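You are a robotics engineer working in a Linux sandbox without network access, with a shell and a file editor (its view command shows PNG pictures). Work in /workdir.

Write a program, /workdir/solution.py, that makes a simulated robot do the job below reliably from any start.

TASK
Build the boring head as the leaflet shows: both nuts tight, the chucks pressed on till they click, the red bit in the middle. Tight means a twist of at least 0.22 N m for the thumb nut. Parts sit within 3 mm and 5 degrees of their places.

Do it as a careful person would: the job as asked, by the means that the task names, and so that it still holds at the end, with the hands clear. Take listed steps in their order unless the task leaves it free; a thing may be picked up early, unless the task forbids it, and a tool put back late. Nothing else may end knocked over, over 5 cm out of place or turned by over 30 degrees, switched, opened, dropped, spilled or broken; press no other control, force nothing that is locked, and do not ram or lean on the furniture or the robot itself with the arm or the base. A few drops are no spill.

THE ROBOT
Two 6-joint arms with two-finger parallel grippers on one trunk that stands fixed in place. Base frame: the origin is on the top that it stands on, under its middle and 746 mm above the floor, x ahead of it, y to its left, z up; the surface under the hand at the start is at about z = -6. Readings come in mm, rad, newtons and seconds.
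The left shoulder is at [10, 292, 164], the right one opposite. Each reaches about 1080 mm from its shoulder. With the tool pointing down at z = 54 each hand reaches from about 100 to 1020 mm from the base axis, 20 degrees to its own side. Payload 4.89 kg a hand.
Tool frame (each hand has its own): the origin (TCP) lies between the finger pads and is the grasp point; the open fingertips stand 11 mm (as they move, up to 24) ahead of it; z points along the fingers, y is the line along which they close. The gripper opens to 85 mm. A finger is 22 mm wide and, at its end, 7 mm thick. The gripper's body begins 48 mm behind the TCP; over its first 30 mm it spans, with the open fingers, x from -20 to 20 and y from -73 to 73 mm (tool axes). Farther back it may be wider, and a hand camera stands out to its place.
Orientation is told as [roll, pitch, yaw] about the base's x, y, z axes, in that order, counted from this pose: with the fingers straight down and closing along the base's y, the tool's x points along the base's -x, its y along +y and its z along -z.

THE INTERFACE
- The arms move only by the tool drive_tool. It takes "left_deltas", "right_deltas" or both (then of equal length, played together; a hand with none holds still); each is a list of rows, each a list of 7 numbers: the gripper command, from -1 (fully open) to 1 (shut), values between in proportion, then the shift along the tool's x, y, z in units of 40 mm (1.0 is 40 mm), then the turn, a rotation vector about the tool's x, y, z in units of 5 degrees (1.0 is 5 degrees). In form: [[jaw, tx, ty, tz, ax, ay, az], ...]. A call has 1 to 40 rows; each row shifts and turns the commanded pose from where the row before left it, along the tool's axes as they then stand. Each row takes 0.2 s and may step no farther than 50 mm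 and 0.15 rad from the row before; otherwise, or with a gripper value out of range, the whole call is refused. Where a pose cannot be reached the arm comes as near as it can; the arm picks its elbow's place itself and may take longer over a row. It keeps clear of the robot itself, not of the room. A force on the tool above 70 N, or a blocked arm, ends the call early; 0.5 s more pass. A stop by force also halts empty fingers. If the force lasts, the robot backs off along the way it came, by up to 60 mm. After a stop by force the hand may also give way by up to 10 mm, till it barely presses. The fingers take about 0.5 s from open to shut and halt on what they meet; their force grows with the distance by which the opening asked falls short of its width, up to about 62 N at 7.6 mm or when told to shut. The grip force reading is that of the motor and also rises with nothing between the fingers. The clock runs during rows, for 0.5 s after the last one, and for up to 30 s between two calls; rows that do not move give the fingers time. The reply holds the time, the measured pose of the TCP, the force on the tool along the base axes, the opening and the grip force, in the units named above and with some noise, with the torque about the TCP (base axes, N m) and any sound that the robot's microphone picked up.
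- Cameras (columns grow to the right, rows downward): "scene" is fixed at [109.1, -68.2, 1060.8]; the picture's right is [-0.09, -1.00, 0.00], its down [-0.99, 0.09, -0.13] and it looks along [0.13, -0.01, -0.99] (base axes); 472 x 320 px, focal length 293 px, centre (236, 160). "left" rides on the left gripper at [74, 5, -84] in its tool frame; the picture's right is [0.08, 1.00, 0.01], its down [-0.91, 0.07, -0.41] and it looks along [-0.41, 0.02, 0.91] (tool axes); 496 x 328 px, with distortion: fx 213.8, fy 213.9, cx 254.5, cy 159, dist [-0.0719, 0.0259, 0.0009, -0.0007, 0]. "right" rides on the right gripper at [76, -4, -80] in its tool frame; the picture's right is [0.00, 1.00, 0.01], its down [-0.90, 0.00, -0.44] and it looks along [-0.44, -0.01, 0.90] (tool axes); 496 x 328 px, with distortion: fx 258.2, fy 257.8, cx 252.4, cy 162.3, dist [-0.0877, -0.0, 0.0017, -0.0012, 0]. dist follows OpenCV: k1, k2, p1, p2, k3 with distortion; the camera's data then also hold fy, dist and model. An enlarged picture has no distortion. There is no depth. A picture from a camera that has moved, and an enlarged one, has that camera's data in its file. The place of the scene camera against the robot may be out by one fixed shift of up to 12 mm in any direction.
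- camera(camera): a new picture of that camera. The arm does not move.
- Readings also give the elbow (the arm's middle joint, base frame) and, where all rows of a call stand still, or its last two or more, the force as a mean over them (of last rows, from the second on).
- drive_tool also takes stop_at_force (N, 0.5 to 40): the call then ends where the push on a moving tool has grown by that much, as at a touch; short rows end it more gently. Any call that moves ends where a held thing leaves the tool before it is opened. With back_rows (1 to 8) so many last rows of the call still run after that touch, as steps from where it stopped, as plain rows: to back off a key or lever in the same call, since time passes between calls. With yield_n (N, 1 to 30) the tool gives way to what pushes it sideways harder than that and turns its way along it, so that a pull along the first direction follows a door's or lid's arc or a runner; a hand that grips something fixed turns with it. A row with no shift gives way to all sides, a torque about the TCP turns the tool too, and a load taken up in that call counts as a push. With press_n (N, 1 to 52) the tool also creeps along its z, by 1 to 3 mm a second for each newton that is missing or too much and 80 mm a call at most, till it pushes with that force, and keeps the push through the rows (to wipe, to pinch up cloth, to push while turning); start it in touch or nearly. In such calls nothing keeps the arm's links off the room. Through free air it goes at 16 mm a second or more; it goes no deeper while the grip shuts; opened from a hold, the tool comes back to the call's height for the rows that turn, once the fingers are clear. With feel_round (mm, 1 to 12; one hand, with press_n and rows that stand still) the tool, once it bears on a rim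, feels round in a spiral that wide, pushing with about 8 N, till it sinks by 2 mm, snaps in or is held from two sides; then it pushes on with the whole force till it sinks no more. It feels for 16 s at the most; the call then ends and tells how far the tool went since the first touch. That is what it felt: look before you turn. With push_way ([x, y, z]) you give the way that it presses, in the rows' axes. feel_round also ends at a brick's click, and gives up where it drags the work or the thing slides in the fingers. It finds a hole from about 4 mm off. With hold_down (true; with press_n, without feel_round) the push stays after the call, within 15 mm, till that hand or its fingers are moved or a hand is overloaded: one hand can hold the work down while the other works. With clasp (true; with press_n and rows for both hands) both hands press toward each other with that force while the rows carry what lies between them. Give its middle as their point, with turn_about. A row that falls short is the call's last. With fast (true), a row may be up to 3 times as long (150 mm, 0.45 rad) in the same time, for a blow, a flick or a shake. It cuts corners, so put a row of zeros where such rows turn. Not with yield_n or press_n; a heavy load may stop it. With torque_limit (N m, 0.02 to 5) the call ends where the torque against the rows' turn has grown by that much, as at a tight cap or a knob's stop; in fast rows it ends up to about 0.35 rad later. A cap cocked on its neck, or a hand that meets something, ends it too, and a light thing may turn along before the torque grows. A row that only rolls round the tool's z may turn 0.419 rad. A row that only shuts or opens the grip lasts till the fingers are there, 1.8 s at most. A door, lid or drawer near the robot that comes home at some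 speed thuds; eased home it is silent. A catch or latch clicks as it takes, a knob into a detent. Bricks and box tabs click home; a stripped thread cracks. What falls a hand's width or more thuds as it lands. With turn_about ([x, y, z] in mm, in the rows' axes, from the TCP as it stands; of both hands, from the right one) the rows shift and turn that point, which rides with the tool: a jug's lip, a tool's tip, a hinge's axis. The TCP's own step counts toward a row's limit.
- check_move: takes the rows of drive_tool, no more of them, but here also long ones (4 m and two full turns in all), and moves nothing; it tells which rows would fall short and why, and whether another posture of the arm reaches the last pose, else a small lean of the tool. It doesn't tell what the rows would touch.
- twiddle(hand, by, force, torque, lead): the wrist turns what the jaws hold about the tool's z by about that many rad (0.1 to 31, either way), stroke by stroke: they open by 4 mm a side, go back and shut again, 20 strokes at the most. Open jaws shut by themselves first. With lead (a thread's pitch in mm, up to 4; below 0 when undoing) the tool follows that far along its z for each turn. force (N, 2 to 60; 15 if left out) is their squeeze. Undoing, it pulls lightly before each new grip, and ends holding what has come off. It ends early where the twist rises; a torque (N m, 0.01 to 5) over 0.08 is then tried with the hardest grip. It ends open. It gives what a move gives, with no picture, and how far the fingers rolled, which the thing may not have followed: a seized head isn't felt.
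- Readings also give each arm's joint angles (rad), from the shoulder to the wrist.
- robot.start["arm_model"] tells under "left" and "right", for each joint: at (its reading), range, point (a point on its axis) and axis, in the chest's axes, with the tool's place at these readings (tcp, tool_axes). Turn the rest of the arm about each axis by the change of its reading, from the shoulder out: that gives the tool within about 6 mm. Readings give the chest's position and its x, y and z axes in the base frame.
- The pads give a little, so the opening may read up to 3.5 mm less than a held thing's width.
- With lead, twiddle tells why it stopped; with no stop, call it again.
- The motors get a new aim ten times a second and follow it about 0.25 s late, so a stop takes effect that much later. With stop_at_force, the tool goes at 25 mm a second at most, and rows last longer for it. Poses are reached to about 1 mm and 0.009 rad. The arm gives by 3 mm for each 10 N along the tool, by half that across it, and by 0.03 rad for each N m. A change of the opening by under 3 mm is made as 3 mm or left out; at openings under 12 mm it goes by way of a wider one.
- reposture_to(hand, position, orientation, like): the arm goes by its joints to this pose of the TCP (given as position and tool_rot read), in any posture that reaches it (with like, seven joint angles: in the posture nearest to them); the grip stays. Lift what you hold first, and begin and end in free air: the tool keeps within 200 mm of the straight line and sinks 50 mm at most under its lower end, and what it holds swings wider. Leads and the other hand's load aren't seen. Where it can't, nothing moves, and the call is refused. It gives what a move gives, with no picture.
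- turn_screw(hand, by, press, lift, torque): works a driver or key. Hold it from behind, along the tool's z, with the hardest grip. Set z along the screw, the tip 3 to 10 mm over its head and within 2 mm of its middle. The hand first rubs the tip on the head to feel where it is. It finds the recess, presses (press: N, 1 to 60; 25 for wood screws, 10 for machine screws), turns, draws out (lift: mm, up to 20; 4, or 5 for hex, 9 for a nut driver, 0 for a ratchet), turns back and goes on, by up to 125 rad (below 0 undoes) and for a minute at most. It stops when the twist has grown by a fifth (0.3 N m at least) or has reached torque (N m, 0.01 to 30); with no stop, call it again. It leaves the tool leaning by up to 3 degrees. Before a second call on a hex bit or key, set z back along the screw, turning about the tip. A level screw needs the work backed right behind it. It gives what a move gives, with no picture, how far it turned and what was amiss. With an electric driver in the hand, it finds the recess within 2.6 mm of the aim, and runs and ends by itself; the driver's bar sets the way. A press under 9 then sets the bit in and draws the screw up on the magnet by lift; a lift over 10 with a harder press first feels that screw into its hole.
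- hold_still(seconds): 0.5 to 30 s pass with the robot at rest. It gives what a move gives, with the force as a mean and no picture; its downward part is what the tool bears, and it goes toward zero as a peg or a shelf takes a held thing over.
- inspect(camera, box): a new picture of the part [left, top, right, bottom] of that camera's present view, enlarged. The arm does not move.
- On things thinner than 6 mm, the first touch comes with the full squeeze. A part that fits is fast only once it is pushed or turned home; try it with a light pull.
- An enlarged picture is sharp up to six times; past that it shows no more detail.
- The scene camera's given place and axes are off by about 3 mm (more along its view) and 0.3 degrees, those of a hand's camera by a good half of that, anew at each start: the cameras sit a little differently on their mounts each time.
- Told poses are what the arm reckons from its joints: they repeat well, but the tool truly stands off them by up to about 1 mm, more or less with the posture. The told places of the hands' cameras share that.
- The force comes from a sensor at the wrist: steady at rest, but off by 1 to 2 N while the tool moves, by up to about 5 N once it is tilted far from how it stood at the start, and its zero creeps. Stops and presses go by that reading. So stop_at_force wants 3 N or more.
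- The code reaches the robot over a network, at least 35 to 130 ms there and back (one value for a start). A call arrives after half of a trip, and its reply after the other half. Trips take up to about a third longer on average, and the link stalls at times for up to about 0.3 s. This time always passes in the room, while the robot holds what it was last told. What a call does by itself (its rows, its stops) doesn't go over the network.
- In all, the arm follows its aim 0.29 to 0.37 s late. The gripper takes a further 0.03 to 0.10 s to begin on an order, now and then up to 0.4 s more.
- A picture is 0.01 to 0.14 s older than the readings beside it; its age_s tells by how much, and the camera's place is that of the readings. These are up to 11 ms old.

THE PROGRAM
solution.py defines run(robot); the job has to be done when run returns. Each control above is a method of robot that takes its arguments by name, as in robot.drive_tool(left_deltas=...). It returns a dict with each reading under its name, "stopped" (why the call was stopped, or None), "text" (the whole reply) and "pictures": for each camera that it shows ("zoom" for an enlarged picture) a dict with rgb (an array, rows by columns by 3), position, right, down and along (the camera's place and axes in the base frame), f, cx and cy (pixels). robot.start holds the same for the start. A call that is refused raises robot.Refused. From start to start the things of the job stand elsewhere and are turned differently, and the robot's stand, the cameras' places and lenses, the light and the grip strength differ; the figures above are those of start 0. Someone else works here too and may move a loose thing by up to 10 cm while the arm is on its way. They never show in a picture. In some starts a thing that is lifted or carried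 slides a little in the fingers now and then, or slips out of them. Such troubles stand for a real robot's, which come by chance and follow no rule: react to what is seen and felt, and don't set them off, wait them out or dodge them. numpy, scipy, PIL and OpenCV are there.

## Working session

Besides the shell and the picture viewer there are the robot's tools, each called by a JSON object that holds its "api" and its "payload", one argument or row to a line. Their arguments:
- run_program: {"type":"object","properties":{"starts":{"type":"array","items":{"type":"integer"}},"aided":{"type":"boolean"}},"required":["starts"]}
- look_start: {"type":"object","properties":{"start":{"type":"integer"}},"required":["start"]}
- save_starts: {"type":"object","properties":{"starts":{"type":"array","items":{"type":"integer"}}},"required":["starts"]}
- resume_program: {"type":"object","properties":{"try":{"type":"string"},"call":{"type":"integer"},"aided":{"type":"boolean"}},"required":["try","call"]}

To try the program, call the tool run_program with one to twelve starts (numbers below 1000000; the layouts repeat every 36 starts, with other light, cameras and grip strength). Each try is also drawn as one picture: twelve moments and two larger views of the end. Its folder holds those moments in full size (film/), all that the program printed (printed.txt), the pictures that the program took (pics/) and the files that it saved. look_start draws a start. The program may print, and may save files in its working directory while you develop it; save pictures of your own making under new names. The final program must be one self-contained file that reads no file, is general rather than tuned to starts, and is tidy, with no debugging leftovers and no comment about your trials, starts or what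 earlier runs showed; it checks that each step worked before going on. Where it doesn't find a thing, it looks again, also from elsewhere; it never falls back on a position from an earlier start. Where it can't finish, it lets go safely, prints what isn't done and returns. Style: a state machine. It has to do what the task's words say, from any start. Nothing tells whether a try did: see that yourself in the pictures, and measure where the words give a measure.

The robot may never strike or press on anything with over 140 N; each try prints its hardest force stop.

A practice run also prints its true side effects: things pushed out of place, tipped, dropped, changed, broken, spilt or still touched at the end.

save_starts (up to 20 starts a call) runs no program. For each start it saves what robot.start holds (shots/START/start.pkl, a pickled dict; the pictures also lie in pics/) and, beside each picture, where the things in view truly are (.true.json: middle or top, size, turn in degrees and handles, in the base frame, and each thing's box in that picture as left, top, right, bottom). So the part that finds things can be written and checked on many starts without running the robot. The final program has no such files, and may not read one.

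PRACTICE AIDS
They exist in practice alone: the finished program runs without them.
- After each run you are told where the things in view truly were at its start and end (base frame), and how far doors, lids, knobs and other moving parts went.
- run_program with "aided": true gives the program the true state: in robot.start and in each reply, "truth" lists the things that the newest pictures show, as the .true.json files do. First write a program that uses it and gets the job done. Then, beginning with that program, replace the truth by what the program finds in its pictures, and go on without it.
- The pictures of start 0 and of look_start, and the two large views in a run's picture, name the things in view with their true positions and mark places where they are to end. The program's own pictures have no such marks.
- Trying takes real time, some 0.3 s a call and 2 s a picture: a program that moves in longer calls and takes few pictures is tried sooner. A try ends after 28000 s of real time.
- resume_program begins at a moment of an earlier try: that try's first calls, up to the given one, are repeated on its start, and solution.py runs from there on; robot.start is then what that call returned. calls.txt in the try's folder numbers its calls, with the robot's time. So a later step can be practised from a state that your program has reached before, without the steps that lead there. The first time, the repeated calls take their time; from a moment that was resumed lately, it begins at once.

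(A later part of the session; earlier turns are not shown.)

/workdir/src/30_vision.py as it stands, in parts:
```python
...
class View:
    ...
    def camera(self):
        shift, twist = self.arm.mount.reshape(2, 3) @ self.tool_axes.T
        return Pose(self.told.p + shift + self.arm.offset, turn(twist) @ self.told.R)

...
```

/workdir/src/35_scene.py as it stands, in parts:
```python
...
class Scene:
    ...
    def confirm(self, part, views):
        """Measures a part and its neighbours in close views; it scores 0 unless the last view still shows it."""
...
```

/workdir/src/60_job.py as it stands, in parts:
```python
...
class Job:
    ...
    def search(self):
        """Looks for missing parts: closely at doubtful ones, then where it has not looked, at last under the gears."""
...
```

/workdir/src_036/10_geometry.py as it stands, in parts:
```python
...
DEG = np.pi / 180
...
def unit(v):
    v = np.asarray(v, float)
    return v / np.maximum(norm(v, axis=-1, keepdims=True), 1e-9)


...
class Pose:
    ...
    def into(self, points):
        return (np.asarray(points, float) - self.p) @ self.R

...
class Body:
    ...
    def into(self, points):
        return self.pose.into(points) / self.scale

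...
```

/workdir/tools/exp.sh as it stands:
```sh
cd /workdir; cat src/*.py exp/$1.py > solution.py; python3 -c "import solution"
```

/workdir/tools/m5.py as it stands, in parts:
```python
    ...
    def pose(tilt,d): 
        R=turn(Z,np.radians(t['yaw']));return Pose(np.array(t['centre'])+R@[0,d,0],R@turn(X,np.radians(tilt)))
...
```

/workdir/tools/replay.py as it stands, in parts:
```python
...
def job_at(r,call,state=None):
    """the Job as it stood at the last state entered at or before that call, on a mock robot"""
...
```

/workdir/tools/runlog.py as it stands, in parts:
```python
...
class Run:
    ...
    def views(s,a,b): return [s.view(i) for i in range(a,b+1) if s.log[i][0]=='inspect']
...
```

```bash
cd /workdir && cat src/22_tables.py src/25_robot.py src/90_dev.py
```

```text
class Grip(NamedTuple):
    """A way to hold a part, in its nominal measures.

    The fingers point at its axis at a height, leant from it by so many degrees, and end beyond it.
    They may stand aside along the tool's x, be rolled about its z, and feel on for what lies under the part.
    """
    width: float
    height: float
    lean: float = 0
    beyond: float = 0
    cost: float = 0
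    aside: float = 0
    roll: float = 0
    feel: float = 0


SPINDLE_GRIPS = [Grip(10, 30), Grip(10, 44, cost=2), Grip(10, 38, 15, 4, 3), Grip(10, 42, 30, 6, 5),
                 Grip(10, 45, 45, 6, 7), Grip(10, 48, 55, 5, 8), Grip(10, 44, 75, 2, 9), Grip(10, 43, 98, 4, 10),
                 Grip(44, 18, 113, 7, 12)]
BIT_GRIPS = [Grip(7.6, 38), Grip(7.6, 42, 20, 4, 4), Grip(7.6, 44, 45, -6.3, 8, feel=2),
             Grip(10, 26, 90, 3.4, 10, feel=2), Grip(10, 2, 90, 3.4, 11, feel=2), Grip(7.6, 66, 90, 2.4, 12, feel=2),
             Grip(10, 20, 65, -1.3, 13, feel=2), Grip(10, 20, 115, -1.3, 13, feel=2),
             Grip(10, 14, 135, -6.3, 14, feel=2), Grip(70, 35, 90, 3.4, 14, roll=90),
             Grip(70, 35, 90, 3.4, 15, aside=7, roll=90), Grip(70, 35, 90, 2.6, 18, aside=8.5, roll=90)]
GRIPS = {
    BEARING: [Grip(26, 5), Grip(26, 7.6, cost=3), Grip(26, 4.5, 15, cost=5), Grip(26, 13.9, 30, 8, 7),
              Grip(26, 13.4, 45, 5.7, 9), Grip(26, 8, 55, 3, 10, aside=5), Grip(26, 6, 90, 7, 10),
              Grip(12, 6, 90, 4, 12, roll=90)],
    SPINDLE: SPINDLE_GRIPS,
    MOUNTED: SPINDLE_GRIPS,
    COVER: [Grip(56, 8), Grip(56, 8, cost=3, aside=20), Grip(56, 22, cost=4), Grip(56, 12, 20, cost=5),
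            Grip(56, 26, cost=7), Grip(56, 26, cost=8, aside=20), Grip(56, 8, cost=9, aside=60),
            Grip(56, 15, 45, 3, 9), Grip(56, 15, 135, 3, 10), Grip(30, 15, 90, -22, 12, roll=90)],
    WASHER: [Grip(22, 1.1, feel=2), Grip(22, 1.1, cost=3, aside=6, feel=2),
             Grip(22, 4, 15, 2, 6, aside=7, feel=3), Grip(22, 4.5, 25, 2, 10, aside=7, feel=3),
             Grip(22, 3.8, 35, 2, 12, aside=9, feel=3), Grip(22, 2, 45, 5, 13, aside=4),
             Grip(22, 2, 90, 6, 14), Grip(22, 3.8, 45, 2, 15, aside=9, feel=3), Grip(4, 2, 90, 5, 16, roll=90)],
    NUT: [Grip(29.3, 6), Grip(29.3, 9.5, cost=3), Grip(29.3, 7, 15, cost=4), Grip(29.3, 8, 30, cost=6),
          Grip(29.3, 13, 45, 5, 8), Grip(29.3, 1.4, 135, 7.5, 8), Grip(29.3, 14, 55, 4, 10),
          Grip(29.3, 11, 90, 7, 10), Grip(29.3, 13.5, 180, cost=10), Grip(16, 8, 90, 4, 12, roll=90)],
    CHUCK: [Grip(18, 20), Grip(18, 24, 20, 2, 3), Grip(18, 24, 46, -0.5, 4), Grip(18, 36, 46, -0.5, 7),
            Grip(18, 30, 90, 7, 8), Grip(18, 28, 65, 3, 9), Grip(21, 4, 90, 7, 9), Grip(18, 43, 90, 7, 9),
            Grip(18, 30, 90, 2.2, 10), Grip(18, 34, 115, 3, 10), Grip(21, 8, 115, 4, 10), Grip(18, 41, 65, 3, 10),
            Grip(18, 36, 135, -1, 11), Grip(21, 12, 135, 1, 11), Grip(21, -3, 90, 4, 11), Grip(18, 49, 90, 4, 11),
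            Grip(46, 23, 90, 7, 12, roll=90), Grip(46, 23, 90, 7, 13, aside=6, roll=90),
            Grip(46, 23, 90, 1.5, 14, roll=90), Grip(46, 23, 90, 5, 15, aside=11, roll=90)],
    RED_BIT: BIT_GRIPS,
    BLACK_BIT: BIT_GRIPS,
}


class Seat(NamedTuple):
    """A part's place: x along the housing, and the nominal heights of its foot over the housing's foot.

    At entry it meets what it goes on, below caught it can only be on it, and at home it is seated.
    A push fit has a face, that far over its foot, on which it is pressed home.
    """
    kind: Kind
    x: float
    entry: float
    caught: float
    home: float
    face: float = 0


SEATS = ([Seat(BEARING, x, 30, 28.6, 24, 12) for x in SPINDLES_AT]
         + [Seat(SPINDLE, x, 36, 33.6, 24.6, 23.6) for x in SPINDLES_AT[::-1]]
         + [Seat(COVER, 0, 87.6, 35, 30)]
         + [Seat(WASHER, x, 80, 64, 60) for x in STUDS_AT]
         + [Seat(NUT, x, 80, 76, 64) for x in STUDS_AT]
         + [Seat(CHUCK, x, 87.6, 74, 65.6, 46) for x in SPINDLES_AT]
         + [Seat(RED_BIT if x == 0 else BLACK_BIT, x, 111.6, 98, 92.2) for x in SPINDLES_AT])
MOUNTED_SEAT = Seat(MOUNTED, 0, 30.6, 29.2, 24.6, 23.6)
BLOCK_TOP, RACK_HOLE_FLOOR = 30.0, 4.5
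THREAD_PITCH, NUT_TORQUE, FIRM_PUSH = 1.25, 0.32, 52


# ---------------------------------------------------------------- the robot's shape

UPPER_ARM, FOREARM, WRIST_ASIDE, WRIST_LINK, TOOL_LENGTH = 425.0, 392.0, 133.9, 100.0, 242.0
JOINT_LOW = np.array([-2.85, -1.55, 0.25, -1.05, 0.3, -2.95])
JOINT_HIGH = np.array([2.85, 1.85, 2.74, 4.65, 2.8, 2.95])
WIDE_OPEN = 85.0
TRUNK = [Body(Pose(), [tube(114, -12, 20), tube(100, 20, 80), box(180, 66, 76, 130, -21, -5)]),
         Body(Pose([10, 0, 120], turn(Y, -20 * DEG)), [box(60, 44, 0, 700)]),
         *(Body(Pose([60, y, 0]), [tube(150, -12, 20), tube(130, 20, 100), tube(124, 100, 240)]) for y in (-420, 420))]
FOOT_PLATES = [Body(Pose([60, y, 0]), [box(200, 200, -12, 0)]) for y in (-420, 420)]


def fingertip(opening):
    """How far the fingertips stand ahead of the TCP."""
    return float(np.interp(opening, [0, 10, 25, 40, 55, 70, 85], [23.8, 24, 23.8, 22.3, 19.9, 16, 10.7]))


def finger_solids(opening):
    """The fingers in the tool's frame: the four solids of their ends first, then links and palm."""
    tip, inner, outer = fingertip(opening), opening / 2, 63 + opening / 8.5
    pieces = [(22, inner, inner + 7, tip - 6, tip), (22, inner, inner + 13, tip - 38, tip - 6),
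              (38, inner + 2, inner + 34, tip - 62, tip - 38), (40, inner + 2, outer, -85, tip - 62)]
    return [box(width, y1 - y0, z0, z1, 0, side * (y0 + y1) / 2)
            for width, y0, y1, z0, z1 in pieces for side in (-1, 1)] + [box(40, 80, -85, -48)]


def link_body(start, end, radius):
    return Body(Pose(start, swing(Z, end - start)), [tube(2 * radius, 0, round(norm(end - start)))])


class Linkage:
    """The kinematics of the arm on one side: 1 is left, -1 is right."""

    def __init__(self, side):
        self.side, self.shoulder = side, np.array([60.0, 420.0 * side, 164.0])

    def plane(self, q1):
        """The level directions along the arm and toward the side on which its wrist sits."""
        c, s = np.cos(q1), np.sin(q1)
        return np.array([c, -self.side * s, 0]), np.array([-s, -self.side * c, 0])

    def chain(self, q):
        ahead, aside = self.plane(q[0])
        upper, fore, link = (ahead * np.sin(a) + Z * np.cos(a) for a in np.cumsum([q[1], q[2], np.pi / 2 - q[3]]))
        elbow = self.shoulder + UPPER_ARM * upper
        return aside, elbow, elbow + FOREARM * fore, link

    def tool_at(self, q):
        aside, _, wrist, link = self.chain(q)
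        z = self.side * cross(link, aside) * np.sin(q[4]) + aside * np.cos(q[4])
        x = turn(z, -self.side * q[5]) @ -link
        return Pose(wrist + WRIST_ASIDE * aside + WRIST_LINK * link + TOOL_LENGTH * z, np.c_[x, cross(z, x), z])

    def links(self, q):
        """Start, end and radius of each link, from the shoulder out."""
        aside, elbow, wrist, link = self.chain(q)
        second = wrist + WRIST_ASIDE * aside
        return [(self.shoulder, self.shoulder + 212 * aside, 64),
                (self.shoulder + 138 * aside, elbow + 138 * aside, 58),
                (elbow - 50 * aside, elbow + 212 * aside, 64),
                (elbow, wrist, 48),
                (wrist - 60 * aside, second, 42),
                (second - 60 * link, second + WRIST_LINK * link, 42)]

    def joints(self, pose, leeway=0.0):
        """The joint angles for a pose of the tool, or None where it is out of reach."""
        d = pose.p - TOOL_LENGTH * pose.z - self.shoulder
        if norm(d[:2]) < WRIST_ASIDE + 40:
            return None
        q1 = wrap(-self.side * heading(d) - np.arcsin(WRIST_ASIDE / norm(d[:2])))
        ahead, aside = self.plane(q1)
        link = self.side * unit(cross(aside, pose.z))
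        out, up = (d - WRIST_LINK * link) @ ahead, (d - WRIST_LINK * link)[2]
        q3 = np.arccos(np.clip((out ** 2 + up ** 2 - UPPER_ARM ** 2 - FOREARM ** 2) / (2 * UPPER_ARM * FOREARM), -1, 1))
        q2 = np.arctan2(out, up) - np.arctan2(FOREARM * np.sin(q3), UPPER_ARM + FOREARM * np.cos(q3))
        q4 = q2 + q3 + np.arctan2(link[2], link @ ahead)
        q6 = -self.side * np.arctan2(link @ pose.R[:, 1], -link @ pose.R[:, 0])
        q = np.array([q1, q2, q3, q4, angle_between(pose.z, aside), q6])
        return q if np.all((JOINT_LOW - leeway < q) & (q < JOINT_HIGH + leeway)) else None




# ================================================================ development harness
import pickle, time, traceback, sys, re
np.set_printoptions(precision=1, suppress=True, linewidth=220)
LIMIT, MOST_CALLS = 3600, 2000
class _Rec:
    def __init__(s, robot):
        s.robot, s.Refused, s.start, s.log, s.t = robot, robot.Refused, robot.start, [], 0
        s.keep('start', {}, robot.start)
    def keep(s, name, k, r):
        r = dict(r)
        r['pictures'] = {n: dict(p, rgb=cv2.imencode('.png', p['rgb'])[1]) for n, p in r.get('pictures', {}).items() if name in ('camera', 'inspect')}
        s.log.append((name, k, r)); s.t = r.get('time_s', s.t)
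    def __getattr__(s, name):
        def call(**k):
            if s.t > LIMIT or len(s.log) > MOST_CALLS or 'JOB' in globals() and (JOB.setbacks > 15 or JOB.steps > 300): raise SystemError('dev limit')
            r = getattr(s.robot, name)(**k); s.keep(name, k, r)
            h = 'left' if 'left_deltas' in k or k.get('hand') == 'left' else 'right'
            if name == 'check_move':
                if 'every row' not in r['text']: print('     x', len(k[h+'_deltas']), r['text'][:150].replace('\n', ' '))
            elif name in ('drive_tool', 'twiddle'):
                ex = [l for l in r['text'].split('\n') if not l.startswith(('left_', 'right_', 'chest', 'head pan', 'time_s', 'left joints', 'right joints', 'stopped', 'stops so far')) and l != r['stopped']]
                o = ' '.join(f'{a[:5]}{b:.0f}' for a, b in k.items() if a in ('press_n', 'feel_round', 'stop_at_force'))
                st = re.sub(r'stopped in row \d+ \(\w+ hand\): |; the commanded pose.*', '', r['stopped'] or ''); st = 'TOUCH' if 'as much as was asked' in st else 'SANK' if 'it sank' in st else st[:110]
                if ex or o or st: print(f"  #{len(s.log)-1} {name[:2]} {o} p{np.array(r[h+'_position'])} F{np.array(r[h+'_ft_force']).round().astype(int)} o{r[h+'_opening']}", st, re.sub(r'the \w+ tool went since the first touch', '', str(ex or ''))[:200])
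            return r
        return call
def _t(t): return f"{t.kind.name} {t.score:.2f} {t.middle} t{t.pose.tilt/DEG:.0f} y{t.pose.yaw/DEG:.0f}"
_N = {'ball bearing':BEARING,'geared spindle':SPINDLE,'thumb nut':NUT,'quick chuck':CHUCK,'gear cover':COVER,'thick washer':WASHER,'red dowel bit':RED_BIT,'black dowel bit':BLACK_BIT}
def _true(p):
    t = next((e[2].get('truth') for e in JOB.robot.log[::-1] if e[0] == 'drive_tool'), None) or []
    t = [x for x in (t['things'] if isinstance(t, dict) else t) if _N.get(x['name']) is p.kind]
    if not t: return ''
    x = min(t, key=lambda x: norm(x['centre'] - p.middle)); return f"TRUE{x['centre'] - p.middle} t{x['tilt']}"
def _wrap(cls, name, before=None, after=None):
    f = getattr(cls, name)
    def g(self, *a, **k):
        b = before(self, *a) if before else None
        r = f(self, *a, **k)
        if after: after(self, r, b, *a)
        return r
    setattr(cls, name, g)
_SC = []
for _s in State:
    if _s is not State.END:
        _wrap(Job, _s.name.lower(), lambda j, n=_s.name: (_SC.append((len(j.robot.log)-1, n, len(j.scene.todo), [(t.kind.name, t.pose.p, t.pose.R, t.scale, t.score, t in j.scene.seated, t is j.part) for t in j.scene.things])), n != 'CHOOSE' and print(f"{j.robot.t:.0f}s #{len(j.robot.log)-1} >{n} {j.arm.name[0]} {j.part.kind.name if j.part else ''}")))
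_wrap(Job, 'calibrate', None, lambda j, r, b: print('   mount', j.arm.mount * [1, 1, 1, 1000, 1000, 1000], 'offset', j.arm.offset, f's {j.scene.scale:.4f}', j.housing.pose.p))
_wrap(Scene, 'doubt', lambda s, p: print('DOUBT: ', _t(p)))
_wrap(Job, 'touch', None, lambda j, r, b, p, *a: print(f'   touch {r:+.2f}'))
_wrap(Scene, 'find_small', lambda s, *v: list(s.things), lambda s, r, b, v, n, *a: print('   found', '; '.join(_t(t) for t in s.things if t not in b or n == 10 and t.kind.large), 'LACKS', [k.name for k in GRIPS if s.lacks(k)]))
_wrap(Scene, 'confirm', lambda s, p, v: p.middle, lambda s, r, b, p, v: print('   confirm', _t(p), 'moved', p.middle - b, _true(p)))
_wrap(Space, 'plans', lambda *a: time.process_time(), lambda s, r, b, *a: print(f'   plans {len(r)} {time.process_time()-b:.1f}s', *[f'{p.cost:.1f} {tuple(p.grip)[:4]} o{p.opening:.0f} {p.direct}' for p in r[:1]]))
_wrap(Job, 'pick', lambda j: print(f'   PLAN {j.plan.cost:.0f} {tuple(j.plan.grip)[:4]} o{j.plan.opening:.0f} lean{angle_between(j.plan.tool.z, -Z)/DEG:.0f} skew{norm(rotvec((j.plan.tool*j.plan.load.hold).R@j.part.pose.R.T))/DEG:.0f}'))
_wrap(Job, 'insert', None, lambda j, r, b: r is State.FASTEN and print('   foot-home', j.part.kind.name, j.part.pose.p - j.on_seat(j.seat.home)))
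_wrap(Job, 'check', None, lambda j, r, b: print('   checked', _true(j.part)))
_fit = fit
def fit(thing, *a, **k):
    p = thing.pose.p; r = _fit(thing, *a, **k)
    if sys._getframe(1).f_code.co_name in ('check', 'calibrate', 'find_bearing_on'): print('   fit', sys._getframe(1).f_code.co_name, _t(r), 'moved', r.pose.p - p)
    return r
def run(robot):
    rec = _Rec(robot); t0 = time.time()
    try:
        global JOB; JOB = Job(rec); JOB.run()
    except Exception:
        traceback.print_exc(file=sys.stdout)
    print(f'END sim {rec.t:.0f}s real {time.time()-t0:.0f}s cpu {time.process_time():.0f}s')
    pickle.dump(rec.log, open('log.pkl', 'wb')); pickle.dump(_SC, open('scenes.pkl', 'wb')); print('\n' * 3000)
```

```bash
cd /workdir && cat src/50_planning.py
```

```text
# ---------------------------------------------------------------- planning

CRUISE_GAP, ARM_GAP, LINK_GAP, CRUISE_FLOOR, HOVER = 12.0, 12.0, 24.0, 72.0, 55.0
DETOURS = ((360, 140), (450, -200))
SKEWS = np.array([0, 12, -12, 24, -24]) * DEG
# Ways to look at a point: the tool's pitch and the line of sight's slant to the fingers in degrees, and a cost.
VANTAGES = ((18, 14, 0), (0, 22, 1), (-22, 22, 2), (22, 5, 3), (45, 22, 3), (40, 8, 4))
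LOW_VANTAGES = ((-38, 33, 0), (-31, 33, 3), (-30, 25, 8))
PARK_BEARINGS = np.array([-18, -7, 5, 17, 40, 65, 95, 125]) * DEG


class Aim(NamedTuple):
    """A pose for the tool, and the one in free air to which the hand comes first, as wide as the opening."""
    tool: Pose
    hover: Pose
    opening: float = WIDE_OPEN


class Plan(NamedTuple):
    """An aim for a grasp, with its cost, its load and whether that can go straight to the seat."""
    cost: float
    tool: Pose
    hover: Pose
    grip: Grip
    opening: float
    load: Load
    direct: bool = False


def grasps(part, grip, most_lean=50, step=15):
    """The tool's poses for a grip on a part as it lies: all around a round one, along or aslant to a long one."""
    spins = heading(Z @ part.pose.R) + np.arange(0, 360, step) * DEG
    if part.kind.large:
        spins = np.array([45, 135, 225, 315] if grip.roll else [0, 180]) * DEG
    for spin, lean, aside in product(spins, {grip.lean, -grip.lean}, {grip.aside, -grip.aside}):
        axes = tool_axes(spin, lean * DEG) @ turn(Z, grip.roll * DEG)
        back = [aside, 0, fingertip(grip.width * part.scale) - grip.beyond * part.scale]
        tool = part.pose * Pose(grip.height * part.scale * Z - axes @ back, axes)
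        if angle_between(tool.z, -Z) < most_lean * DEG:
            yield tool


class Trip:
    """The search for a way from where the hand is to a goal; each sort of route is a list of poses, or None."""

    LEVERS = np.array([700, 700, 600, 350, 300, 120])

    def __init__(self, space, goal, opening):
        self.space, self.arm, self.opening = space, space.arm, opening
        self.ends = self.start, self.goal = space.arm.pose, goal
        self.rooms = np.array([space.room(end, opening) for end in self.ends])

    def apart(self, pose):
        return np.array([norm((pose.p - end.p)[:2]) for end in self.ends])

    def is_clear(self, pose):
        """Whether there is room at a pose; near the ends, little more is asked for than there is at them."""
        return self.space.room(pose, self.opening) > min(CRUISE_GAP, *(self.rooms + 0.1 * self.apart(pose) - 3))

    def is_aloft(self, pose):
        """Whether the hand points down and is high enough to pass over what may lie on the table unseen."""
        heights = [end.p[2] - 5 for end in self.ends] + 0.25 * self.apart(pose)
        return pose.z[2] < -0.4 and pose.p[2] > min(self.space.scene.table + 2 * CRUISE_FLOOR, *heights)

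    def swings(self, stops, height):
        """Poses from stop to stop at one height, with all joints turning evenly."""
        joints = [self.arm.joints(Pose([*stop.p[:2], height], stop.R), 0.15) for stop in stops]
        if any(q is None for q in joints):
            return []
        steps = [q for a, b in zip(joints, joints[1:]) for q in np.linspace(a, b, int(np.abs(b - a).max() / 0.125) + 2)]
        return [Pose([*pose.p[:2], height], pose.R) for pose in map(self.arm.tool_at, steps)]

    def plain_route(self):
        """Up, across and down, as low as may be."""
        vias = [[]] + [[Pose([x, y * self.arm.side, 0], tool_axes(0))] for x, y in DETOURS]
        low, high = sorted(end.p[2] for end in self.ends)
        heights = [*(high + np.array([0, 35, 70, 120, 190, 280])), *np.arange(low, high, 45)[::-1]]
        for via, height in product(vias, heights):
            across = self.swings([self.start, *via, self.goal], height)
            poses = through([self.start, *across, self.goal], ROW_SHIFT, ROW_TWIST)
            if across and all(map(self.is_clear, poses)):
                return poses
        return None

    def steps(self, q, target):
        return list(np.linspace(q, target, int(norm((target - q) * self.LEVERS) / 16) + 2)[1:])

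    def advance(self, q, target):
        """The joint angles up to which the straight way toward the target is free."""
        for step in self.steps(q, target):
            pose = self.arm.tool_at(step)
            if not (self.is_aloft(pose) and self.is_clear(pose)):
                break
            q = step
        return q

    def winding_route(self):
        """Found by growing trees of joint moves from both ends till they meet."""
        ends = [self.arm.joints(end, 0.15) for end in self.ends]
        if any(q is None for q in ends) or self.rooms[1] < 0:
            return None
        low, high = np.maximum(np.min(ends, 0) - 0.7, JOINT_LOW), np.minimum(np.max(ends, 0) + 0.7, JOINT_HIGH)
        trees = [[[q]] for q in ends]
        for number, target in enumerate(np.random.default_rng(0).uniform(low, high, (300, 6))):
            for tree in trees[::1 if number % 2 else -1]:
                branch = tree[norm((np.array([b[-1] for b in tree]) - target) * self.LEVERS, axis=1).argmin()]
                target = self.advance(branch[-1], target)
                tree.append(branch + [target])
            there, back = trees[0][-1], trees[1][-1]
            if np.allclose(there[-1], back[-1]):
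                poses = map(self.arm.tool_at, self.straightened(there + back[-2::-1]))
                return through([self.start, *poses, self.goal], ROW_SHIFT, ROW_TWIST)
        return None

    def straightened(self, corners):
        """Small steps along the corners of a way, cutting across wherever that is free."""
        for last in range(len(corners) - 1, 0, -1):
            if last == 1 or np.allclose(self.advance(corners[0], corners[last]), corners[last]):
                return self.steps(corners[0], corners[last]) + self.straightened(corners[last:])
        return []


class Space:
    """The room in which an arm can move, with one part left out and the other hand at some pose.

    All of the hand but the fingers' ends counts as thicker by the margin,
    and the links keep an extra gap to the table and the things on it.
    """

    def __init__(self, arm, scene, without=None, other_at=None, margin=4.0):
        self.arm, self.scene, self.other_at, self.margin = arm, scene, other_at, margin
        self.other_arm = arm.other.bodies(other_at, ARM_GAP)
        self.bodies = scene.besides(without) + scene.fixtures + TRUNK + self.other_arm
        self.middles, self.radii = np.array([b.middle for b in self.bodies]), np.array([b.radius for b in self.bodies])

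    def gaps(self, tool, opening, load=None, leeway=0.0):
        """The free room at points all over the hand, the outer links and the load."""
        q = self.arm.joints(tool, leeway)
        if q is None:
            return np.array([-99.0])
        points, bulky = self.arm.hand_points(round(opening))
        needs = self.margin * bulky
        if load:
            carried = load.part.at(load.hold).surface(8)
            points, needs = np.vstack([points, carried]), np.r_[needs, np.zeros(len(carried))]
        links = self.arm.links(q)
        points = tool.out(points)
        gaps = np.min([link_body(*link).distance(points) for link in links[:2]], axis=0)
        for start, end, radius in links[2:]:
            inset = 0.6 * radius * unit(end - start)
            points = np.vstack([points, np.linspace(start + inset, end - inset, 9)])
            needs, gaps = np.r_[needs, 9 * [radius]], np.r_[gaps, 9 * [999]]
        extra = LINK_GAP * (needs > self.margin)
        gaps = np.minimum(gaps, points[:, 2] - self.scene.table - extra)
        apart = np.sqrt((points ** 2).sum(1) - 2 * self.middles @ points.T + (self.middles ** 2).sum(1)[:, None] + 1e-6)
        for body in compress(self.bodies, (apart - needs - extra).min(1) < self.radii + 20):
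            gaps = np.minimum(gaps, body.distance(points, needs + extra + 20) - extra * isinstance(body, Thing))
        return gaps - needs

    def crowding(self, tool, opening, least):
        """A cost for how near things come to the hand; infinite where they come nearer than the least."""
        gaps = self.gaps(tool, opening)
        return np.sqrt(np.sum(ramp(gaps, 7, 0) ** 2)) / 2 if gaps.min() > least else np.inf

    def nearness(self, tool, opening):
        """A cost for coming within the berth that the robot keeps around its shoulders."""
        points = tool.out(self.arm.hand_points(round(opening))[0])
        shoulders = TRUNK[2:] + self.arm.bodies(tool)[:1] + self.other_arm[:1]
        return 40 * ramp(min(body.distance(points, 40).min() for body in shoulders), 34, 18)

    def room(self, tool, opening):
        """The least free room around the arm and its load."""
        return self.gaps(tool, opening, self.arm.load, 0.15).min()

    def effort(self, tool, q=None):
        """A cost for the joints' way to a pose."""
        goal = self.arm.joints(tool)
        return np.inf if goal is None else 0.4 * np.abs(goal - (self.arm.q if q is None else q)).max()

    def reach(self, aims):
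        """Takes the hand to the hover of the first aim that the arm can get to; returns that aim, or None."""
        aims, again = tee(aims)
        for route, choice in ((Trip.plain_route, aims), (Trip.winding_route, islice(again, 4))):
            for aim in choice:
                poses = route(Trip(self, aim.hover, aim.opening))
                if poses and self.arm.can_follow(poses + [aim.tool]):
                    self.arm.follow(poses, None if self.arm.load else aim.opening)
                    return aim
        return None

    def withdraw(self, height):
        """Lifts the hand by the height, or by as much of it as is free: straight up, or else back along the fingers."""
        arm, start = self.arm, self.arm.pose
        least = min(self.room(start, arm.opening), 5) - 3
        for lift, way in product(np.arange(height, 0, -20), (Z, start.z / min(start.z[2], -0.5))):
            poses = start.steps_to(start.shifted(lift * way), GENTLE_SHIFT, ROW_TWIST)
            if all(self.room(pose, arm.opening) > least for pose in poses) and arm.can_follow(poses):
                return arm.follow(poses)

    def parking(self, *points):
        """A pose off to the side, turned so that the shoulder leaves the room over the points free."""
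        def room(pose):
            return min([170] + [body.distance(point + np.outer(np.arange(0, 400, 40), Z), 200).min()
                                for body, point in product(arm.bodies(pose)[1:], points)])

        def is_off_wall(pose):
            return all(wall.distance(body.surface(40)).min() > 25 for body in arm.bodies(pose))

        arm, wall = self.arm, self.scene.fixtures[0]
        poses = [Pose(arm.shoulder + turn(Z, a) @ [335, 0, 240], tool_axes(a)) for a in arm.side * PARK_BEARINGS]
        poses[1:] = takewhile(is_off_wall, poses[1:])
        return max(poses[:4][-1:] + poses, key=room)

    def vantage(self, point, distance, yaw, pitch, slant):
        """The tool's pose from which the camera sees the point at a slant from the fingers' direction."""
        axes = tool_axes(yaw, pitch)
        return Pose(point - axes @ (self.arm.lens.p + distance * turn(Y, -slant) @ Z), axes)

    def face(self, point, distance, vantages=VANTAGES, away_from=None):
        """Brings the camera to where it sees the point, if asked from another side than a given eye."""
        options, around = [], [t for t in self.scene.things if 3 < t.distance(point[None], 200)[0] < 200]
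        for yaw, (pitch, slant, cost), farther in product(range(0, 360, 30), vantages, (0, 1, 2)):
            tool = self.vantage(point, distance + 80 * farther, yaw * DEG, pitch * DEG, slant * DEG)
            eye = tool.out(self.arm.lens.p)
            if away_from is None or angle_between(eye - point, away_from - point) > 20 * DEG:
                hidden = sum(thing.hides(point + circle(9), eye).sum() for thing in around)
                options.append((cost + 1.5 * (farther + hidden) + self.effort(tool), tool))
        tools = (tool for _, tool in sorted(options, key=lambda option: option[0])
                 if self.gaps(tool, WIDE_OPEN).min() > CRUISE_GAP and self.in_sight(point, tool))
        return self.reach(Aim(tool, tool) for tool in islice(tools, 20))

    def in_sight(self, point, tool):
        own = [link_body(*link) for link in self.arm.links(self.arm.joints(tool))[:2]]
        points, eye = point + circle(18, 10), tool.out(self.arm.lens.p)
        return not any(body.hides(points, eye).any() for body in own + TRUNK + self.arm.other.bodies())

    def way_in(self, tool, opening):
        """A pose from which the hand can go straight to the given one: over it, behind it, or None."""
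        for way in (Z, -tool.z):
            if all(self.gaps(tool.shifted(d * way), opening).min() > 0.3 for d in (8, 20, 35, HOVER)):
                return tool.shifted(HOVER * way)
        return None

    def handiest(self, tools, opening, height, q=None):
        """Those of the tool's poses at which there is room for the hand from some height on, the best first."""
        costs = {t: self.effort(t, q) + self.crowding(t.shifted(height * Z), opening, 0) for t in tools}
        return sorted((t for t in costs if costs[t] < np.inf), key=lambda t: costs[t] + self.nearness(t, opening))

    def seatings(self, load, poses, q=None):
        """The tool's poses for the load at one of the poses, the best first."""
        return self.handiest(map(load.tool_for, poses), load.width + 8, 2.5, q)

    def free_spots(self, part):
        """Places with room all around, near a part's way to the housing; new ones if it is laid again and again."""
        near = (part.middle + self.scene.bench.p) / 2
        spots = Chart.GRID[::7, ::7][cv2.erode(self.scene.top.astype(np.uint8), np.ones((41, 41)))[::7, ::7] > 0]
        spots = spots + self.scene.table * Z
        room = np.min([body.distance(spots + 10 * Z, 200) - (70 if body in TRUNK or body.radius > 200 else 0)
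                       for body in self.bodies], axis=0)
        costs = norm(spots - near, axis=1) / 8 - np.minimum(room, 65)
        costs[norm(spots - self.arm.shoulder, axis=1) < 340] += 999
        for spot in part.laid_at[1:][-3:]:
            costs[norm((spots - spot)[:, :2], axis=1) < 80] = np.inf
        for _ in range(7):
            spot = spots[costs.argmin()]
            costs[norm(spots - spot, axis=1) < 100] = np.inf
            yield spot

    def set_downs(self, load, tool, spots):
        """The ways to lay the load on one of the spots, the handiest rest first: its number and the tool's pose."""
        spin = heading(Z @ load.hold.R)
        for (number, tilt), spot in product(enumerate(load.part.kind.rests), spots):
            axes = turn(Y, tilt) @ turn(Z, wrap(spin, np.pi) * load.part.kind.large - spin)
            if angle_between(load.tool_for(Pose(R=axes)).z, -Z) > 52 * DEG or not stable(load.part.kind, tilt):
                continue
            poses = [load.part.at(Pose(R=turn(Z, yaw * DEG) @ axes)).resting(spot).pose for yaw in range(0, 360, 30)]
            goals = self.seatings(load, poses, self.arm.joints(tool, 0.15))
            for goal in islice((goal for goal in goals if self.is_handy(load.part.at(goal * load.hold))), 3):
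                yield number, goal

    def is_handy(self, part):
        """Whether there is ample room for a part and for the best grip that it allows as it lies."""
        if any(gap_between(body, part) < 12 for body in self.bodies):
            return False
        for grip in GRIPS[part.kind]:
            tools = [tool for tool in grasps(part, grip) if abs(tool.R[2, 1]) < 0.1]
            if tools:
                return any(all(self.gaps(tool.spun(part.middle, angle).shifted(4 * Z), grip.width + 14).min() > 4.3
                               for angle in SKEWS[:3]) for tool in tools)
        return False

    def plans(self, part, seat_poses):
        """Grasps of a part, the best first; where good ones are few, also tight ones and ones askew to it."""
        plans = self.options(part, seat_poses, 15, [0])
        if part.troubles + len(part.laid_at) > 1 or sum(plan.cost < 45 for plan in plans) < 4:
            tight = Space(self.arm, self.scene, None, self.other_at, 0)
            more = tight.options(part, seat_poses, 5, SKEWS if part.pose.tilt > 45 * DEG else [0])
            plans += [plan._replace(cost=plan.cost + 15) for plan in more]
        return sorted(plans, key=lambda plan: plan.cost)

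    def options(self, part, seat_poses, step, skews):
        """Grasps with which a part can go to its seat or be laid down; one that is askew turns it as it shuts."""
        plans, around = [], Space(self.arm, self.scene, part, self.other_at)
        spots, outlooks = list(around.free_spots(part)), {}
        for skew, grip in product(skews, GRIPS[part.kind]):
            costs = np.array([plan.cost for plan in plans])
            if sum(costs < grip.cost + 2) > 4 or skew and sum(costs < 55) > 20:
                break
            for plan in sorted(self.approaches(part, grip, step, skew), key=lambda plan: plan.cost)[:16]:
                key = (grip, *np.round(8 * plan.load.hold.z))
                if key not in outlooks:
                    outlooks[key] = around.outlook(plan.load, plan.tool, seat_poses, spots)
                if outlooks[key] < np.inf:
                    plans.append(plan._replace(cost=plan.cost + outlooks[key], direct=outlooks[key] == 0))
        return plans

    def approaches(self, part, grip, step, skew):
        """The grasps of one sort for which there is room."""
        around, width = Space(self.arm, self.scene, part, self.other_at, self.margin), grip.width * part.scale
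        turned = part.at(part.pose.spun(part.out(grip.height * Z), skew))
        plays = np.minimum((26, 18, 11) if skew else (14, 8, 4.5), WIDE_OPEN - 0.1 - width)
        for tool in (t for t in grasps(turned, grip, 62, step) if around.gaps(t, width).min() > 0.2):
            cost, opening = min((self.crowding(tool, width + play, 0.3) + 14 / play, width + play) for play in plays)
            hover = cost < np.inf and self.way_in(tool, opening)
            if hover:
                cost += grip.cost + self.effort(tool) + self.nearness(tool, opening) + 20 * abs(skew)
                cost += 8 * abs(tool.R[2, 1]) + 20 * ramp(angle_between(tool.z, -Z), 48 * DEG, 62 * DEG)
                yield Plan(cost, tool, hover, grip, opening, Load(part, tool.inv() * turned.pose, width))

    def outlook(self, load, tool, seat_poses, spots):
        """The cost of what follows a grasp: none if it leads straight to the seat."""
        most_lean = (32 if stable(load.part.kind, 0) else 50) * DEG
        if angle_between(load.hold.z, -Z) < most_lean and self.seatings(load, seat_poses):
            return 0
        return 10 + 15 * next(self.set_downs(load, tool, spots), [np.inf])[0]
```

```bash
cd /workdir && cat tools/replay.py; ls runs | tr '\n' ' '; grep -n "cover" runs/032_*/printed.txt | head -40 | cut -c1-200
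```

```text
exec(open('/workdir/tools/runlog.py').read())
_m=open('/workdir/tools/mock.py').read();exec(_m[_m.index('from scipy'):_m.index("if __name__")])
KK={k.name:k for k in list(globals().values()) if isinstance(k,Kind)}
KK["stand"]=BOARD;ORDER=[s.kind for s in SEATS+[MOUNTED_SEAT]]
def job_at(r,call,state=None):
    """the Job as it stood at the last state entered at or before that call, on a mock robot"""
    S=pickle.load(open(r.d+'/scenes.pkl','rb'));c,n,todo,th=[e for e in S if e[0]<=call and state in(None,e[1])][-1]
    st=dict(r.start,pictures={'left':r.reply(1)['pictures']['left'],'right':r.reply(2)['pictures']['right']})
    rb=Mock(st);j=Job(rb);sc=j.scene;sc.table,sc.scale=r.table,r.scale;sc.todo=SEATS[len(SEATS)-todo:]
    for k,p,R,s,q,seated,me in th:
        t=Thing(KK[k],Pose(p,R),s);t.score=q;sc.things.append(t)
        if seated: sc.seated.append(t)
        if me: j.part=t
    sc.seated.sort(key=lambda t:(ORDER.index(t.kind),j.housing.into(t.middle)[0]))
    sc.place_bench(Pose(j.housing.pose.p,attitude(wrap(j.housing.pose.yaw-np.pi/2,np.pi))))
    e=next(e[2] for e in r.log[c::-1] if 'left_position' in e[2])
    for a in j.arms:
        rb.P[a.name]=Pose(e[a.name+'_position'],tool_axes(*e[a.name+'_tool_rot'][::-1]));a.calibrated=True
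    for a in j.arms:a.note(rb.reply())
    return j
def top(j,c,half=130,extra=(),k=2.5):
    g=np.arange(-half,half,1/k);P=np.stack(np.meshgrid(c[0]-g,c[1]-g,indexing='ij'),-1).reshape(-1,2);H=np.zeros(len(P))
    for z in (2,5,9,15,22,28,45,70,100,160):
        for b in j.scene.things+j.scene.fixtures+TRUNK:
            H[b.distance(np.c_[P,np.full(len(P),j.scene.table+z)],1)<0]=z
    im=cv2.applyColorMap((np.sqrt(H/160)*255).astype(np.uint8).reshape(len(g),-1),cv2.COLORMAP_VIRIDIS)
    for pts,col in extra:
        for p in pts: cv2.circle(im,(int((c[1]-p[1]+half)*k),int((c[0]-p[0]+half)*k)),1,col,-1)
    return im
def crop(v,t,T,rad=45,size=300):
    im=cv2.copyMakeBorder(draw(v,T,k=4),900,900,900,900,0);c=(v.project(t.middle)*4).astype(int)+900;h=int(rad*v.pixels_per_mm(t.middle)*4)
    return cv2.resize(im[c[1]-h:c[1]+h,c[0]-h:c[0]+h],(size,size),interpolation=cv2.INTER_AREA)
def who(sp,tool,opening=85,load=None):
    B=sp.bodies;out=[]
    if sp.arm.joints(tool,.15) is None: return 'ik',sp.arm.joints(tool,9)
    g=sp.gaps(tool,opening,load,.15);i=int(g.argmin());M,R=sp.middles,sp.radii;w='self/table'
    for k,b in enumerate(B):
        sp.bodies=B[:k]+B[k+1:];sp.middles=np.delete(M,k,0);sp.radii=np.delete(R,k)
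        if sp.gaps(tool,opening,load,.15)[i]>g[i]+.01: w=getattr(getattr(b,'kind',0),'name',f'body{k-len(B)}')
    sp.bodies,sp.middles,sp.radii=B,M,R
    return round(g[i]),w,(f'link{(i-len(g)+36)//9+2}' if i>=len(g)-36 else 'hand')
def holding(name,call,side,width):
    r=Run(name);j=job_at(r,call,'INSERT');a=j.arm=j.arms[side];a.load=Load(j.part,a.pose.inv()*j.part.pose,width*r.scale);j.robot.o[a.name]=a.opening=a.asked=a.load.width;return r,j,a
def why(sp,goal,opening):
    start=sp.arm.pose;ends=[(e.p[:2],sp.room(e,opening)) for e in (start,goal)];print('start',start.p,sp.arm.q,'ends',[round(e[1],1) for e in ends],who(sp,start,opening,sp.arm.load),'goal q',sp.arm.joints(goal))
    least=lambda pose:min(CRUISE_GAP,*(gap+.1*norm(pose.p[:2]-xy)-3 for xy,gap in ends))
    for h in max(start.p[2],goal.p[2])+np.array([0,35,70,120,190,280]):
        ac=sp.swings([start,goal],h);P=through([start,*ac,goal],ROW_SHIFT,ROW_TWIST)
        bad=[(i,p.p.round(),who(sp,p,opening,sp.arm.load),round(least(p))) for i,p in enumerate(P) if sp.room(p,opening)<=least(p)]
        print('  h',round(h),len(ac),len(P),len(bad),bad[:2])
002_start0 004_start0 005_start0 005_start36 005_start72 006_start0 007_start0 008_start0 009_start0 010_start0 011_start14 011_start15 011_start17 011_start18 011_start19 011_start4 011_start7 011_start73 011_start8 011_start9 012_start19 013_start12 013_start14 013_start19 014_start0 014_start10 014_start2 015_start0 015_start10 015_start11 015_start2 015_start3 015_start6 016_start10 017_start10 018_start3 019_start1 019_start10 019_start13 019_start2 019_start4 019_start5 019_start8 019_start9 020_start1 020_start10 020_start12 020_start14 020_start15 020_start16 020_start17 020_start18 020_start19 020_start5 020_start7 020_start8 021_start10 021_start11 021_start13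 021_start14 021_start15 021_start16 021_start17 021_start18 021_start2 021_start3 021_start6 021_start7 022_start11 022_start13 022_start15 022_start16 022_start17 022_start18 022_start36 022_start40 022_start45 022_start48 022_start55 022_start7 023_start18 023_start37 023_start38 023_start39 023_start41 023_start42 023_start44 023_start46 023_start50 023_start51 023_start52 023_start54 024_start18 025_start20 025_start21 025_start22 025_start23 025_start24 025_start25 025_start26 025_start27 025_start28 025_start29 025_start30 025_start31 026_start29 027_start32 027_start33 027_start34 027_start35 027_start57 027_start60 027_start63 027_start64 027_start65 027_start66 027_start79 027_start90 028_start72 028_start74 028_start75 028_start76 028_start77 028_start78 028_start80 028_start81 028_start82 028_start83 028_start84 028_start85 029_start100 029_start101 029_start102 029_start103 029_start104 029_start105 029_start106 029_start107 029_start108 029_start109 029_start110 029_start111 030_start107 031_start107 031_start72 031_start73 031_start74 031_start75 031_start76 031_start77 031_start78 031_start79 031_start80 032_start107 032_start72 032_start74 032_start75 032_start77 032_start78 032_start80 032_start82 033_start120 033_start121 033_start122 033_start123 033_start124 033_start125 033_start126 033_start127 033_start128 033_start129 033_start130 033_start131 034_start162 034_start198 034_start234 034_start270 034_start306 034_start342 035_start132 035_start133 035_start134 035_start135 035_start136 035_start137 035_start138 035_start139 035_start140 035_start141 035_start142 035_start342 runs/032_start107/printed.txt:15:   fit calibrate cover 0.69 [ 393.3 -135.7    6. ] t0 y76 moved [2.2 2.  0.1]
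runs/032_start107/printed.txt:16:   found housing 1.00 [ 263.5 -172.2   29.9] t0 y86; leaflet 0.65 [ 577.1 -114.7  122.7] t60 y173; board 0.73 [330.6  93.6   0.4] t0 y86; cover 0.69 [ 393.3 -135.7    
runs/032_start107/printed.txt:201:638s #409 >EXAMINE l cover
runs/032_start107/printed.txt:204:   confirm cover 0.86 [ 394.2 -135.4    6. ] t0 y76 moved [ 0.9  0.3 -0.1] TRUE[-0.2  0.4  0. ] t0
runs/032_start107/printed.txt:205:653s #417 >APPROACH r cover
runs/032_start107/printed.txt:207:   confirm cover 0.84 [ 394.4 -135.3    6. ] t0 y76 moved [0.2 0.1 0. ] TRUE[-0.4  0.3  0. ] t0
runs/032_start107/printed.txt:210:658s #422 >PICK r cover
runs/032_start107/printed.txt:212:666s #427 >INSERT r cover
runs/032_start107/printed.txt:215:669s #430 >RECOVER r cover
runs/032_start107/printed.txt:216:671s #433 >EXAMINE r cover
runs/032_start107/printed.txt:219:   confirm cover 0.00 [ 306.5 -158.8  112.1] t0 y83 moved [0. 0. 0.] TRUE[  55.5   15.8 -106.1] t0
runs/032_start107/printed.txt:220:DOUBT:  cover 0.00 [ 306.5 -158.8  112.1] t0 y83
runs/032_start107/printed.txt:221:685s #441 >SEARCH l cover
runs/032_start107/printed.txt:223:696s #449 >EXAMINE r cover
runs/032_start107/printed.txt:226:   confirm cover 0.88 [ 362.4 -142.9    6. ] t0 y83 moved [0.5 0.6 0.2] TRUE[-0.4 -0.1  0. ] t0
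runs/032_start107/printed.txt:227:704s #455 >APPROACH r cover
runs/032_start107/printed.txt:229:   confirm cover 0.86 [ 362.6 -142.8    6. ] t0 y83 moved [0.2 0.1 0. ] TRUE[-0.6 -0.2  0. ] t0
runs/032_start107/printed.txt:232:710s #460 >PICK r cover
runs/032_start107/printed.txt:234:717s #465 >INSERT r cover
runs/032_start107/printed.txt:236:720s #468 >RECOVER r cover
runs/032_start107/printed.txt:237:722s #471 >EXAMINE r cover
runs/032_start107/printed.txt:240:   confirm cover 0.40 [ 262.1 -174.1   39.8] t0 y86 moved [-1.3 -1.8  4.2] TRUE[ 98.9  27.1 -33.8] t0
runs/032_start107/printed.txt:241:DOUBT:  cover 0.40 [ 262.1 -174.1   39.8] t0 y86
runs/032_start107/printed.txt:242:737s #479 >SEARCH l cover
runs/032_start107/printed.txt:244:748s #487 >EXAMINE r cover
runs/032_start107/printed.txt:247:   confirm cover 0.86 [ 360.8 -147.2    6. ] t0 y83 moved [ 1.   0.6 -0.1] TRUE[0.2 0.2 0. ] t0
runs/032_start107/printed.txt:248:756s #493 >APPROACH r cover
runs/032_start107/printed.txt:250:   confirm cover 0.84 [ 360.9 -147.     6. ] t0 y83 moved [0.2 0.1 0. ] TRUE[0.1 0.  0. ] t0
runs/032_start107/printed.txt:253:762s #498 >PICK r cover
runs/032_start107/printed.txt:255:769s #503 >INSERT r cover
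runs/032_start107/printed.txt:257:772s #506 >RECOVER r cover
runs/032_start107/printed.txt:258:774s #509 >EXAMINE r cover
runs/032_start107/printed.txt:261:   confirm cover 0.40 [ 263.4 -172.2   35.6] t0 y86 moved [0. 0. 0.] TRUE[ 94.6  25.2 -29.6] t0
runs/032_start107/printed.txt:262:DOUBT:  cover 0.40 [ 263.4 -172.2   35.6] t0 y86
runs/032_start107/printed.txt:263:788s #517 >SEARCH l cover
runs/032_start107/printed.txt:265:800s #525 >EXAMINE r cover
runs/032_start107/printed.txt:268:   confirm cover 0.89 [ 358.7 -146.5    6. ] t0 y90 moved [ 1.3  0.6 -0.2] TRUE[-0.7 -0.5  0. ] t0
runs/032_start107/printed.txt:269:807s #531 >APPROACH r cover
runs/032_start107/printed.txt:271:   confirm cover 0.88 [ 358.8 -146.4    6. ] t0 y90 moved [0.1 0.  0. ] TRUE[-0.8 -0.6  0. ] t0
runs/032_start107/printed.txt:274:813s #536 >PICK r cover
```

```bash
cd /workdir && grep -n "confirm cover .* t\(8\|9\)[0-9] " runs/03[0-5]_*/printed.txt | cut -c1-170; cat tools/runlog.py
```

```text
runs/032_start72/printed.txt:202:   confirm cover 0.70 [ 370.3 -148.8   89. ] t90 y82 moved [ 0.3  0.6 -0.4] TRUE[-0.3 -1.2  0. ] t90
runs/032_start72/printed.txt:205:   confirm cover 0.67 [ 370.4 -149.    89. ] t90 y82 moved [ 0.1 -0.1  0. ] TRUE[-0.4 -1.   0. ] t90
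runs/032_start74/printed.txt:239:   confirm cover 0.00 [ 62.6 503.   19.6] t90 y180 moved [0. 0. 0.] TRUE[ 383.4 -435.    -4.6] t19
runs/032_start74/printed.txt:262:   confirm cover 0.00 [ 62.1 506.3  19.6] t90 y-180 moved [0. 0. 0.] TRUE[ 383.9 -438.3   -4.6] t19
runs/032_start74/printed.txt:271:   confirm cover 0.42 [148.6 416.5  31.3] t98 y91 moved [ 1.3 -1.6 11.8] TRUE[ 297.4 -348.5  -16.3] t19
runs/032_start74/printed.txt:398:   confirm cover 0.34 [362.1  43.3  20.7] t90 y78 moved [0. 0. 0.] TRUE[13.9 -3.3 -1.7] t10
runs/032_start75/printed.txt:246:   confirm cover 0.71 [390.4 -66.5  90.6] t90 y78 moved [-0.3 -0.1  0.3] TRUE[ 0.6  0.5 -0.6] t90
runs/032_start75/printed.txt:249:   confirm cover 0.70 [390.6 -66.5  90.6] t90 y78 moved [0.2 0.  0. ] TRUE[ 0.4  0.5 -0.6] t90
runs/032_start80/printed.txt:198:   confirm cover 0.00 [ 281.2 -212.    21.1] t90 y87 moved [0. 0. 0.] TRUE[127.8 263.  -14.1] t180
runs/032_start80/printed.txt:220:   confirm cover 0.61 [390.3  39.7  95.4] t90 y33 moved [0.7 0.7 0.4] TRUE[-0.3  0.3 -0.4] t90
runs/032_start80/printed.txt:223:   confirm cover 0.62 [390.3  39.7  95.4] t90 y33 moved [ 0. -0.  0.] TRUE[-0.3  0.3 -0.4] t90
runs/033_start123/printed.txt:360:   confirm cover 0.00 [ 144.8 -437.8   26.3] t90 y90 moved [0. 0. 0.] TRUE[231.2 353.8  -4.3] t5
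runs/033_start123/printed.txt:377:   confirm cover 0.00 [-31.8 450.6  27.4] t90 y90 moved [0. 0. 0.] TRUE[ 407.8 -534.6   -5.4] t5
runs/033_start123/printed.txt:388:   confirm cover 0.00 [-56.7 458.8  26.4] t90 y90 moved [0. 0. 0.] TRUE[ 432.7 -542.8   -4.4] t5
runs/033_start123/printed.txt:399:   confirm cover 0.00 [ 30.7 530.4  26.3] t90 y-0 moved [0. 0. 0.] TRUE[ 345.3 -614.4   -4.3] t5
runs/033_start123/printed.txt:406:   confirm cover 0.00 [ 33.7 543.6  26.4] t90 y-0 moved [0. 0. 0.] TRUE[ 342.3 -627.6   -4.4] t5
runs/033_start123/printed.txt:415:   confirm cover 0.54 [ 58.3 501.4  37.1] t91 y0 moved [ 9.2 -2.7  9.1] TRUE[ 317.7 -585.4  -15.1] t5
runs/033_start123/printed.txt:429:   confirm cover 0.00 [-29.3 421.1  26.4] t90 y90 moved [0. 0. 0.] TRUE[ 405.3 -505.1   -4.4] t5
runs/035_start140/printed.txt:331:   confirm cover 0.00 [ 143.1 -379.6   20.9] t90 y90 moved [0. 0. 0.] TRUE[347.9 176.6 -13.9] t0
exec(open('/workdir/tools/env.py').read())
import re
class Run:
    class Refused(Exception): pass
    def __init__(s,d):
        s.d=d=glob.glob(f'/workdir/runs/{d}')[0];s.log=pickle.load(open(d+'/log.pkl','rb'));s.start=s.log[0][2];s.txt=open(d+'/printed.txt').read()
        s.arms={'left':Arm(s,'left',1),'right':Arm(s,'right',-1)};l,r=s.arms.values();l.other,r.other=r,l
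        m=re.findall(r'mount \[(.*?)\] offset \[(.*?)\] s (\S+) \[(.*?)\]',s.txt);f=lambda t:np.array(t.split(),float)
        for a,e in zip((l,r),m): a.mount=f(e[0])/[1,1,1,1e3,1e3,1e3];a.offset=f(e[1]);s.scale=float(e[2]);s.hp=f(e[3]);s.table=s.hp[2]
    def reply(s,i):
        r=dict(s.log[i][2]);r['pictures']={n:dict(p,rgb=cv2.imdecode(p['rgb'],1)) for n,p in r['pictures'].items()};return r
    def camera(s,camera): return s.reply(1 if camera=='left' else 2)
    def inspect(s,**k): return s.reply(s.i)
    def view(s,i):
        while s.log[i][0]!='inspect': i-=1
        s.i=i
        for a in s.arms.values(): a.note(next(e[2] for e in s.log[i::-1] if a.name+'_position' in e[2]))
        a=s.arms[s.log[i][1]['camera']];v=a.picture([0]*4);v.tool=a.pose;v.i=i;return v
    def views(s,a,b): return [s.view(i) for i in range(a,b+1) if s.log[i][0]=='inspect']
    def truth(s,i):
        t=s.log[i][2].get('truth',[]);t=t['things'] if isinstance(t,dict) else t
        return [true_thing(x,s.scale) for x in t if x['name'] in NAMES]
    def near(s,v,kind=None):
        return min((t for t in s.truth(v.i) if kind in(None,t.kind)),key=lambda t:norm(v.project(t.middle)-v.size/2))
```

```bash
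cd /workdir && export OMP_NUM_THREADS=1 OPENBLAS_NUM_THREADS=1 && cat > /tmp/e1.py <<'E'
exec(open('/workdir/tools/replay.py').read())
for n,line in (('032_start72',202),('032_start75',246),('032_start80',220)):
    r=Run(n);L=r.txt.split('\n')
    c=int(re.search(r'#(\d+)',next(l for l in L[line:] if '>APPROACH' in l)).group(1))
    j=job_at(r,c,'APPROACH');V=r.views(c-8,c)[-2:]
    p=j.part;s0=p.score;j.scene.confirm(p,V);print(n,s0,p.score,p.middle,p.pose.tilt/DEG,[round(abs(unit(p.into(v.camera.p))[2]),2) for v in V])
E
python3 /tmp/e1.py
```

```text
032_start72 0.6970395994460944 0.6762187989184112 [ 370.46 -148.74   88.95] 89.88906143484988 [np.float64(0.06), np.float64(0.12)]
032_start75 0.7122660492334731 0.712102631807476 [390.43 -66.57  90.6 ] 90.04492241428957 [np.float64(0.1), np.float64(0.26)]
032_start80 0.6110689789456675 0.6182835676040881 [390.28  39.74  95.39] 89.87362335648668 [np.float64(0.01), np.float64(0.42)]
```

```bash
cd /workdir && rm -rf src_037 && cp -r src src_037 && sh tools/exp.sh chaos
```

```text
(no output)
```

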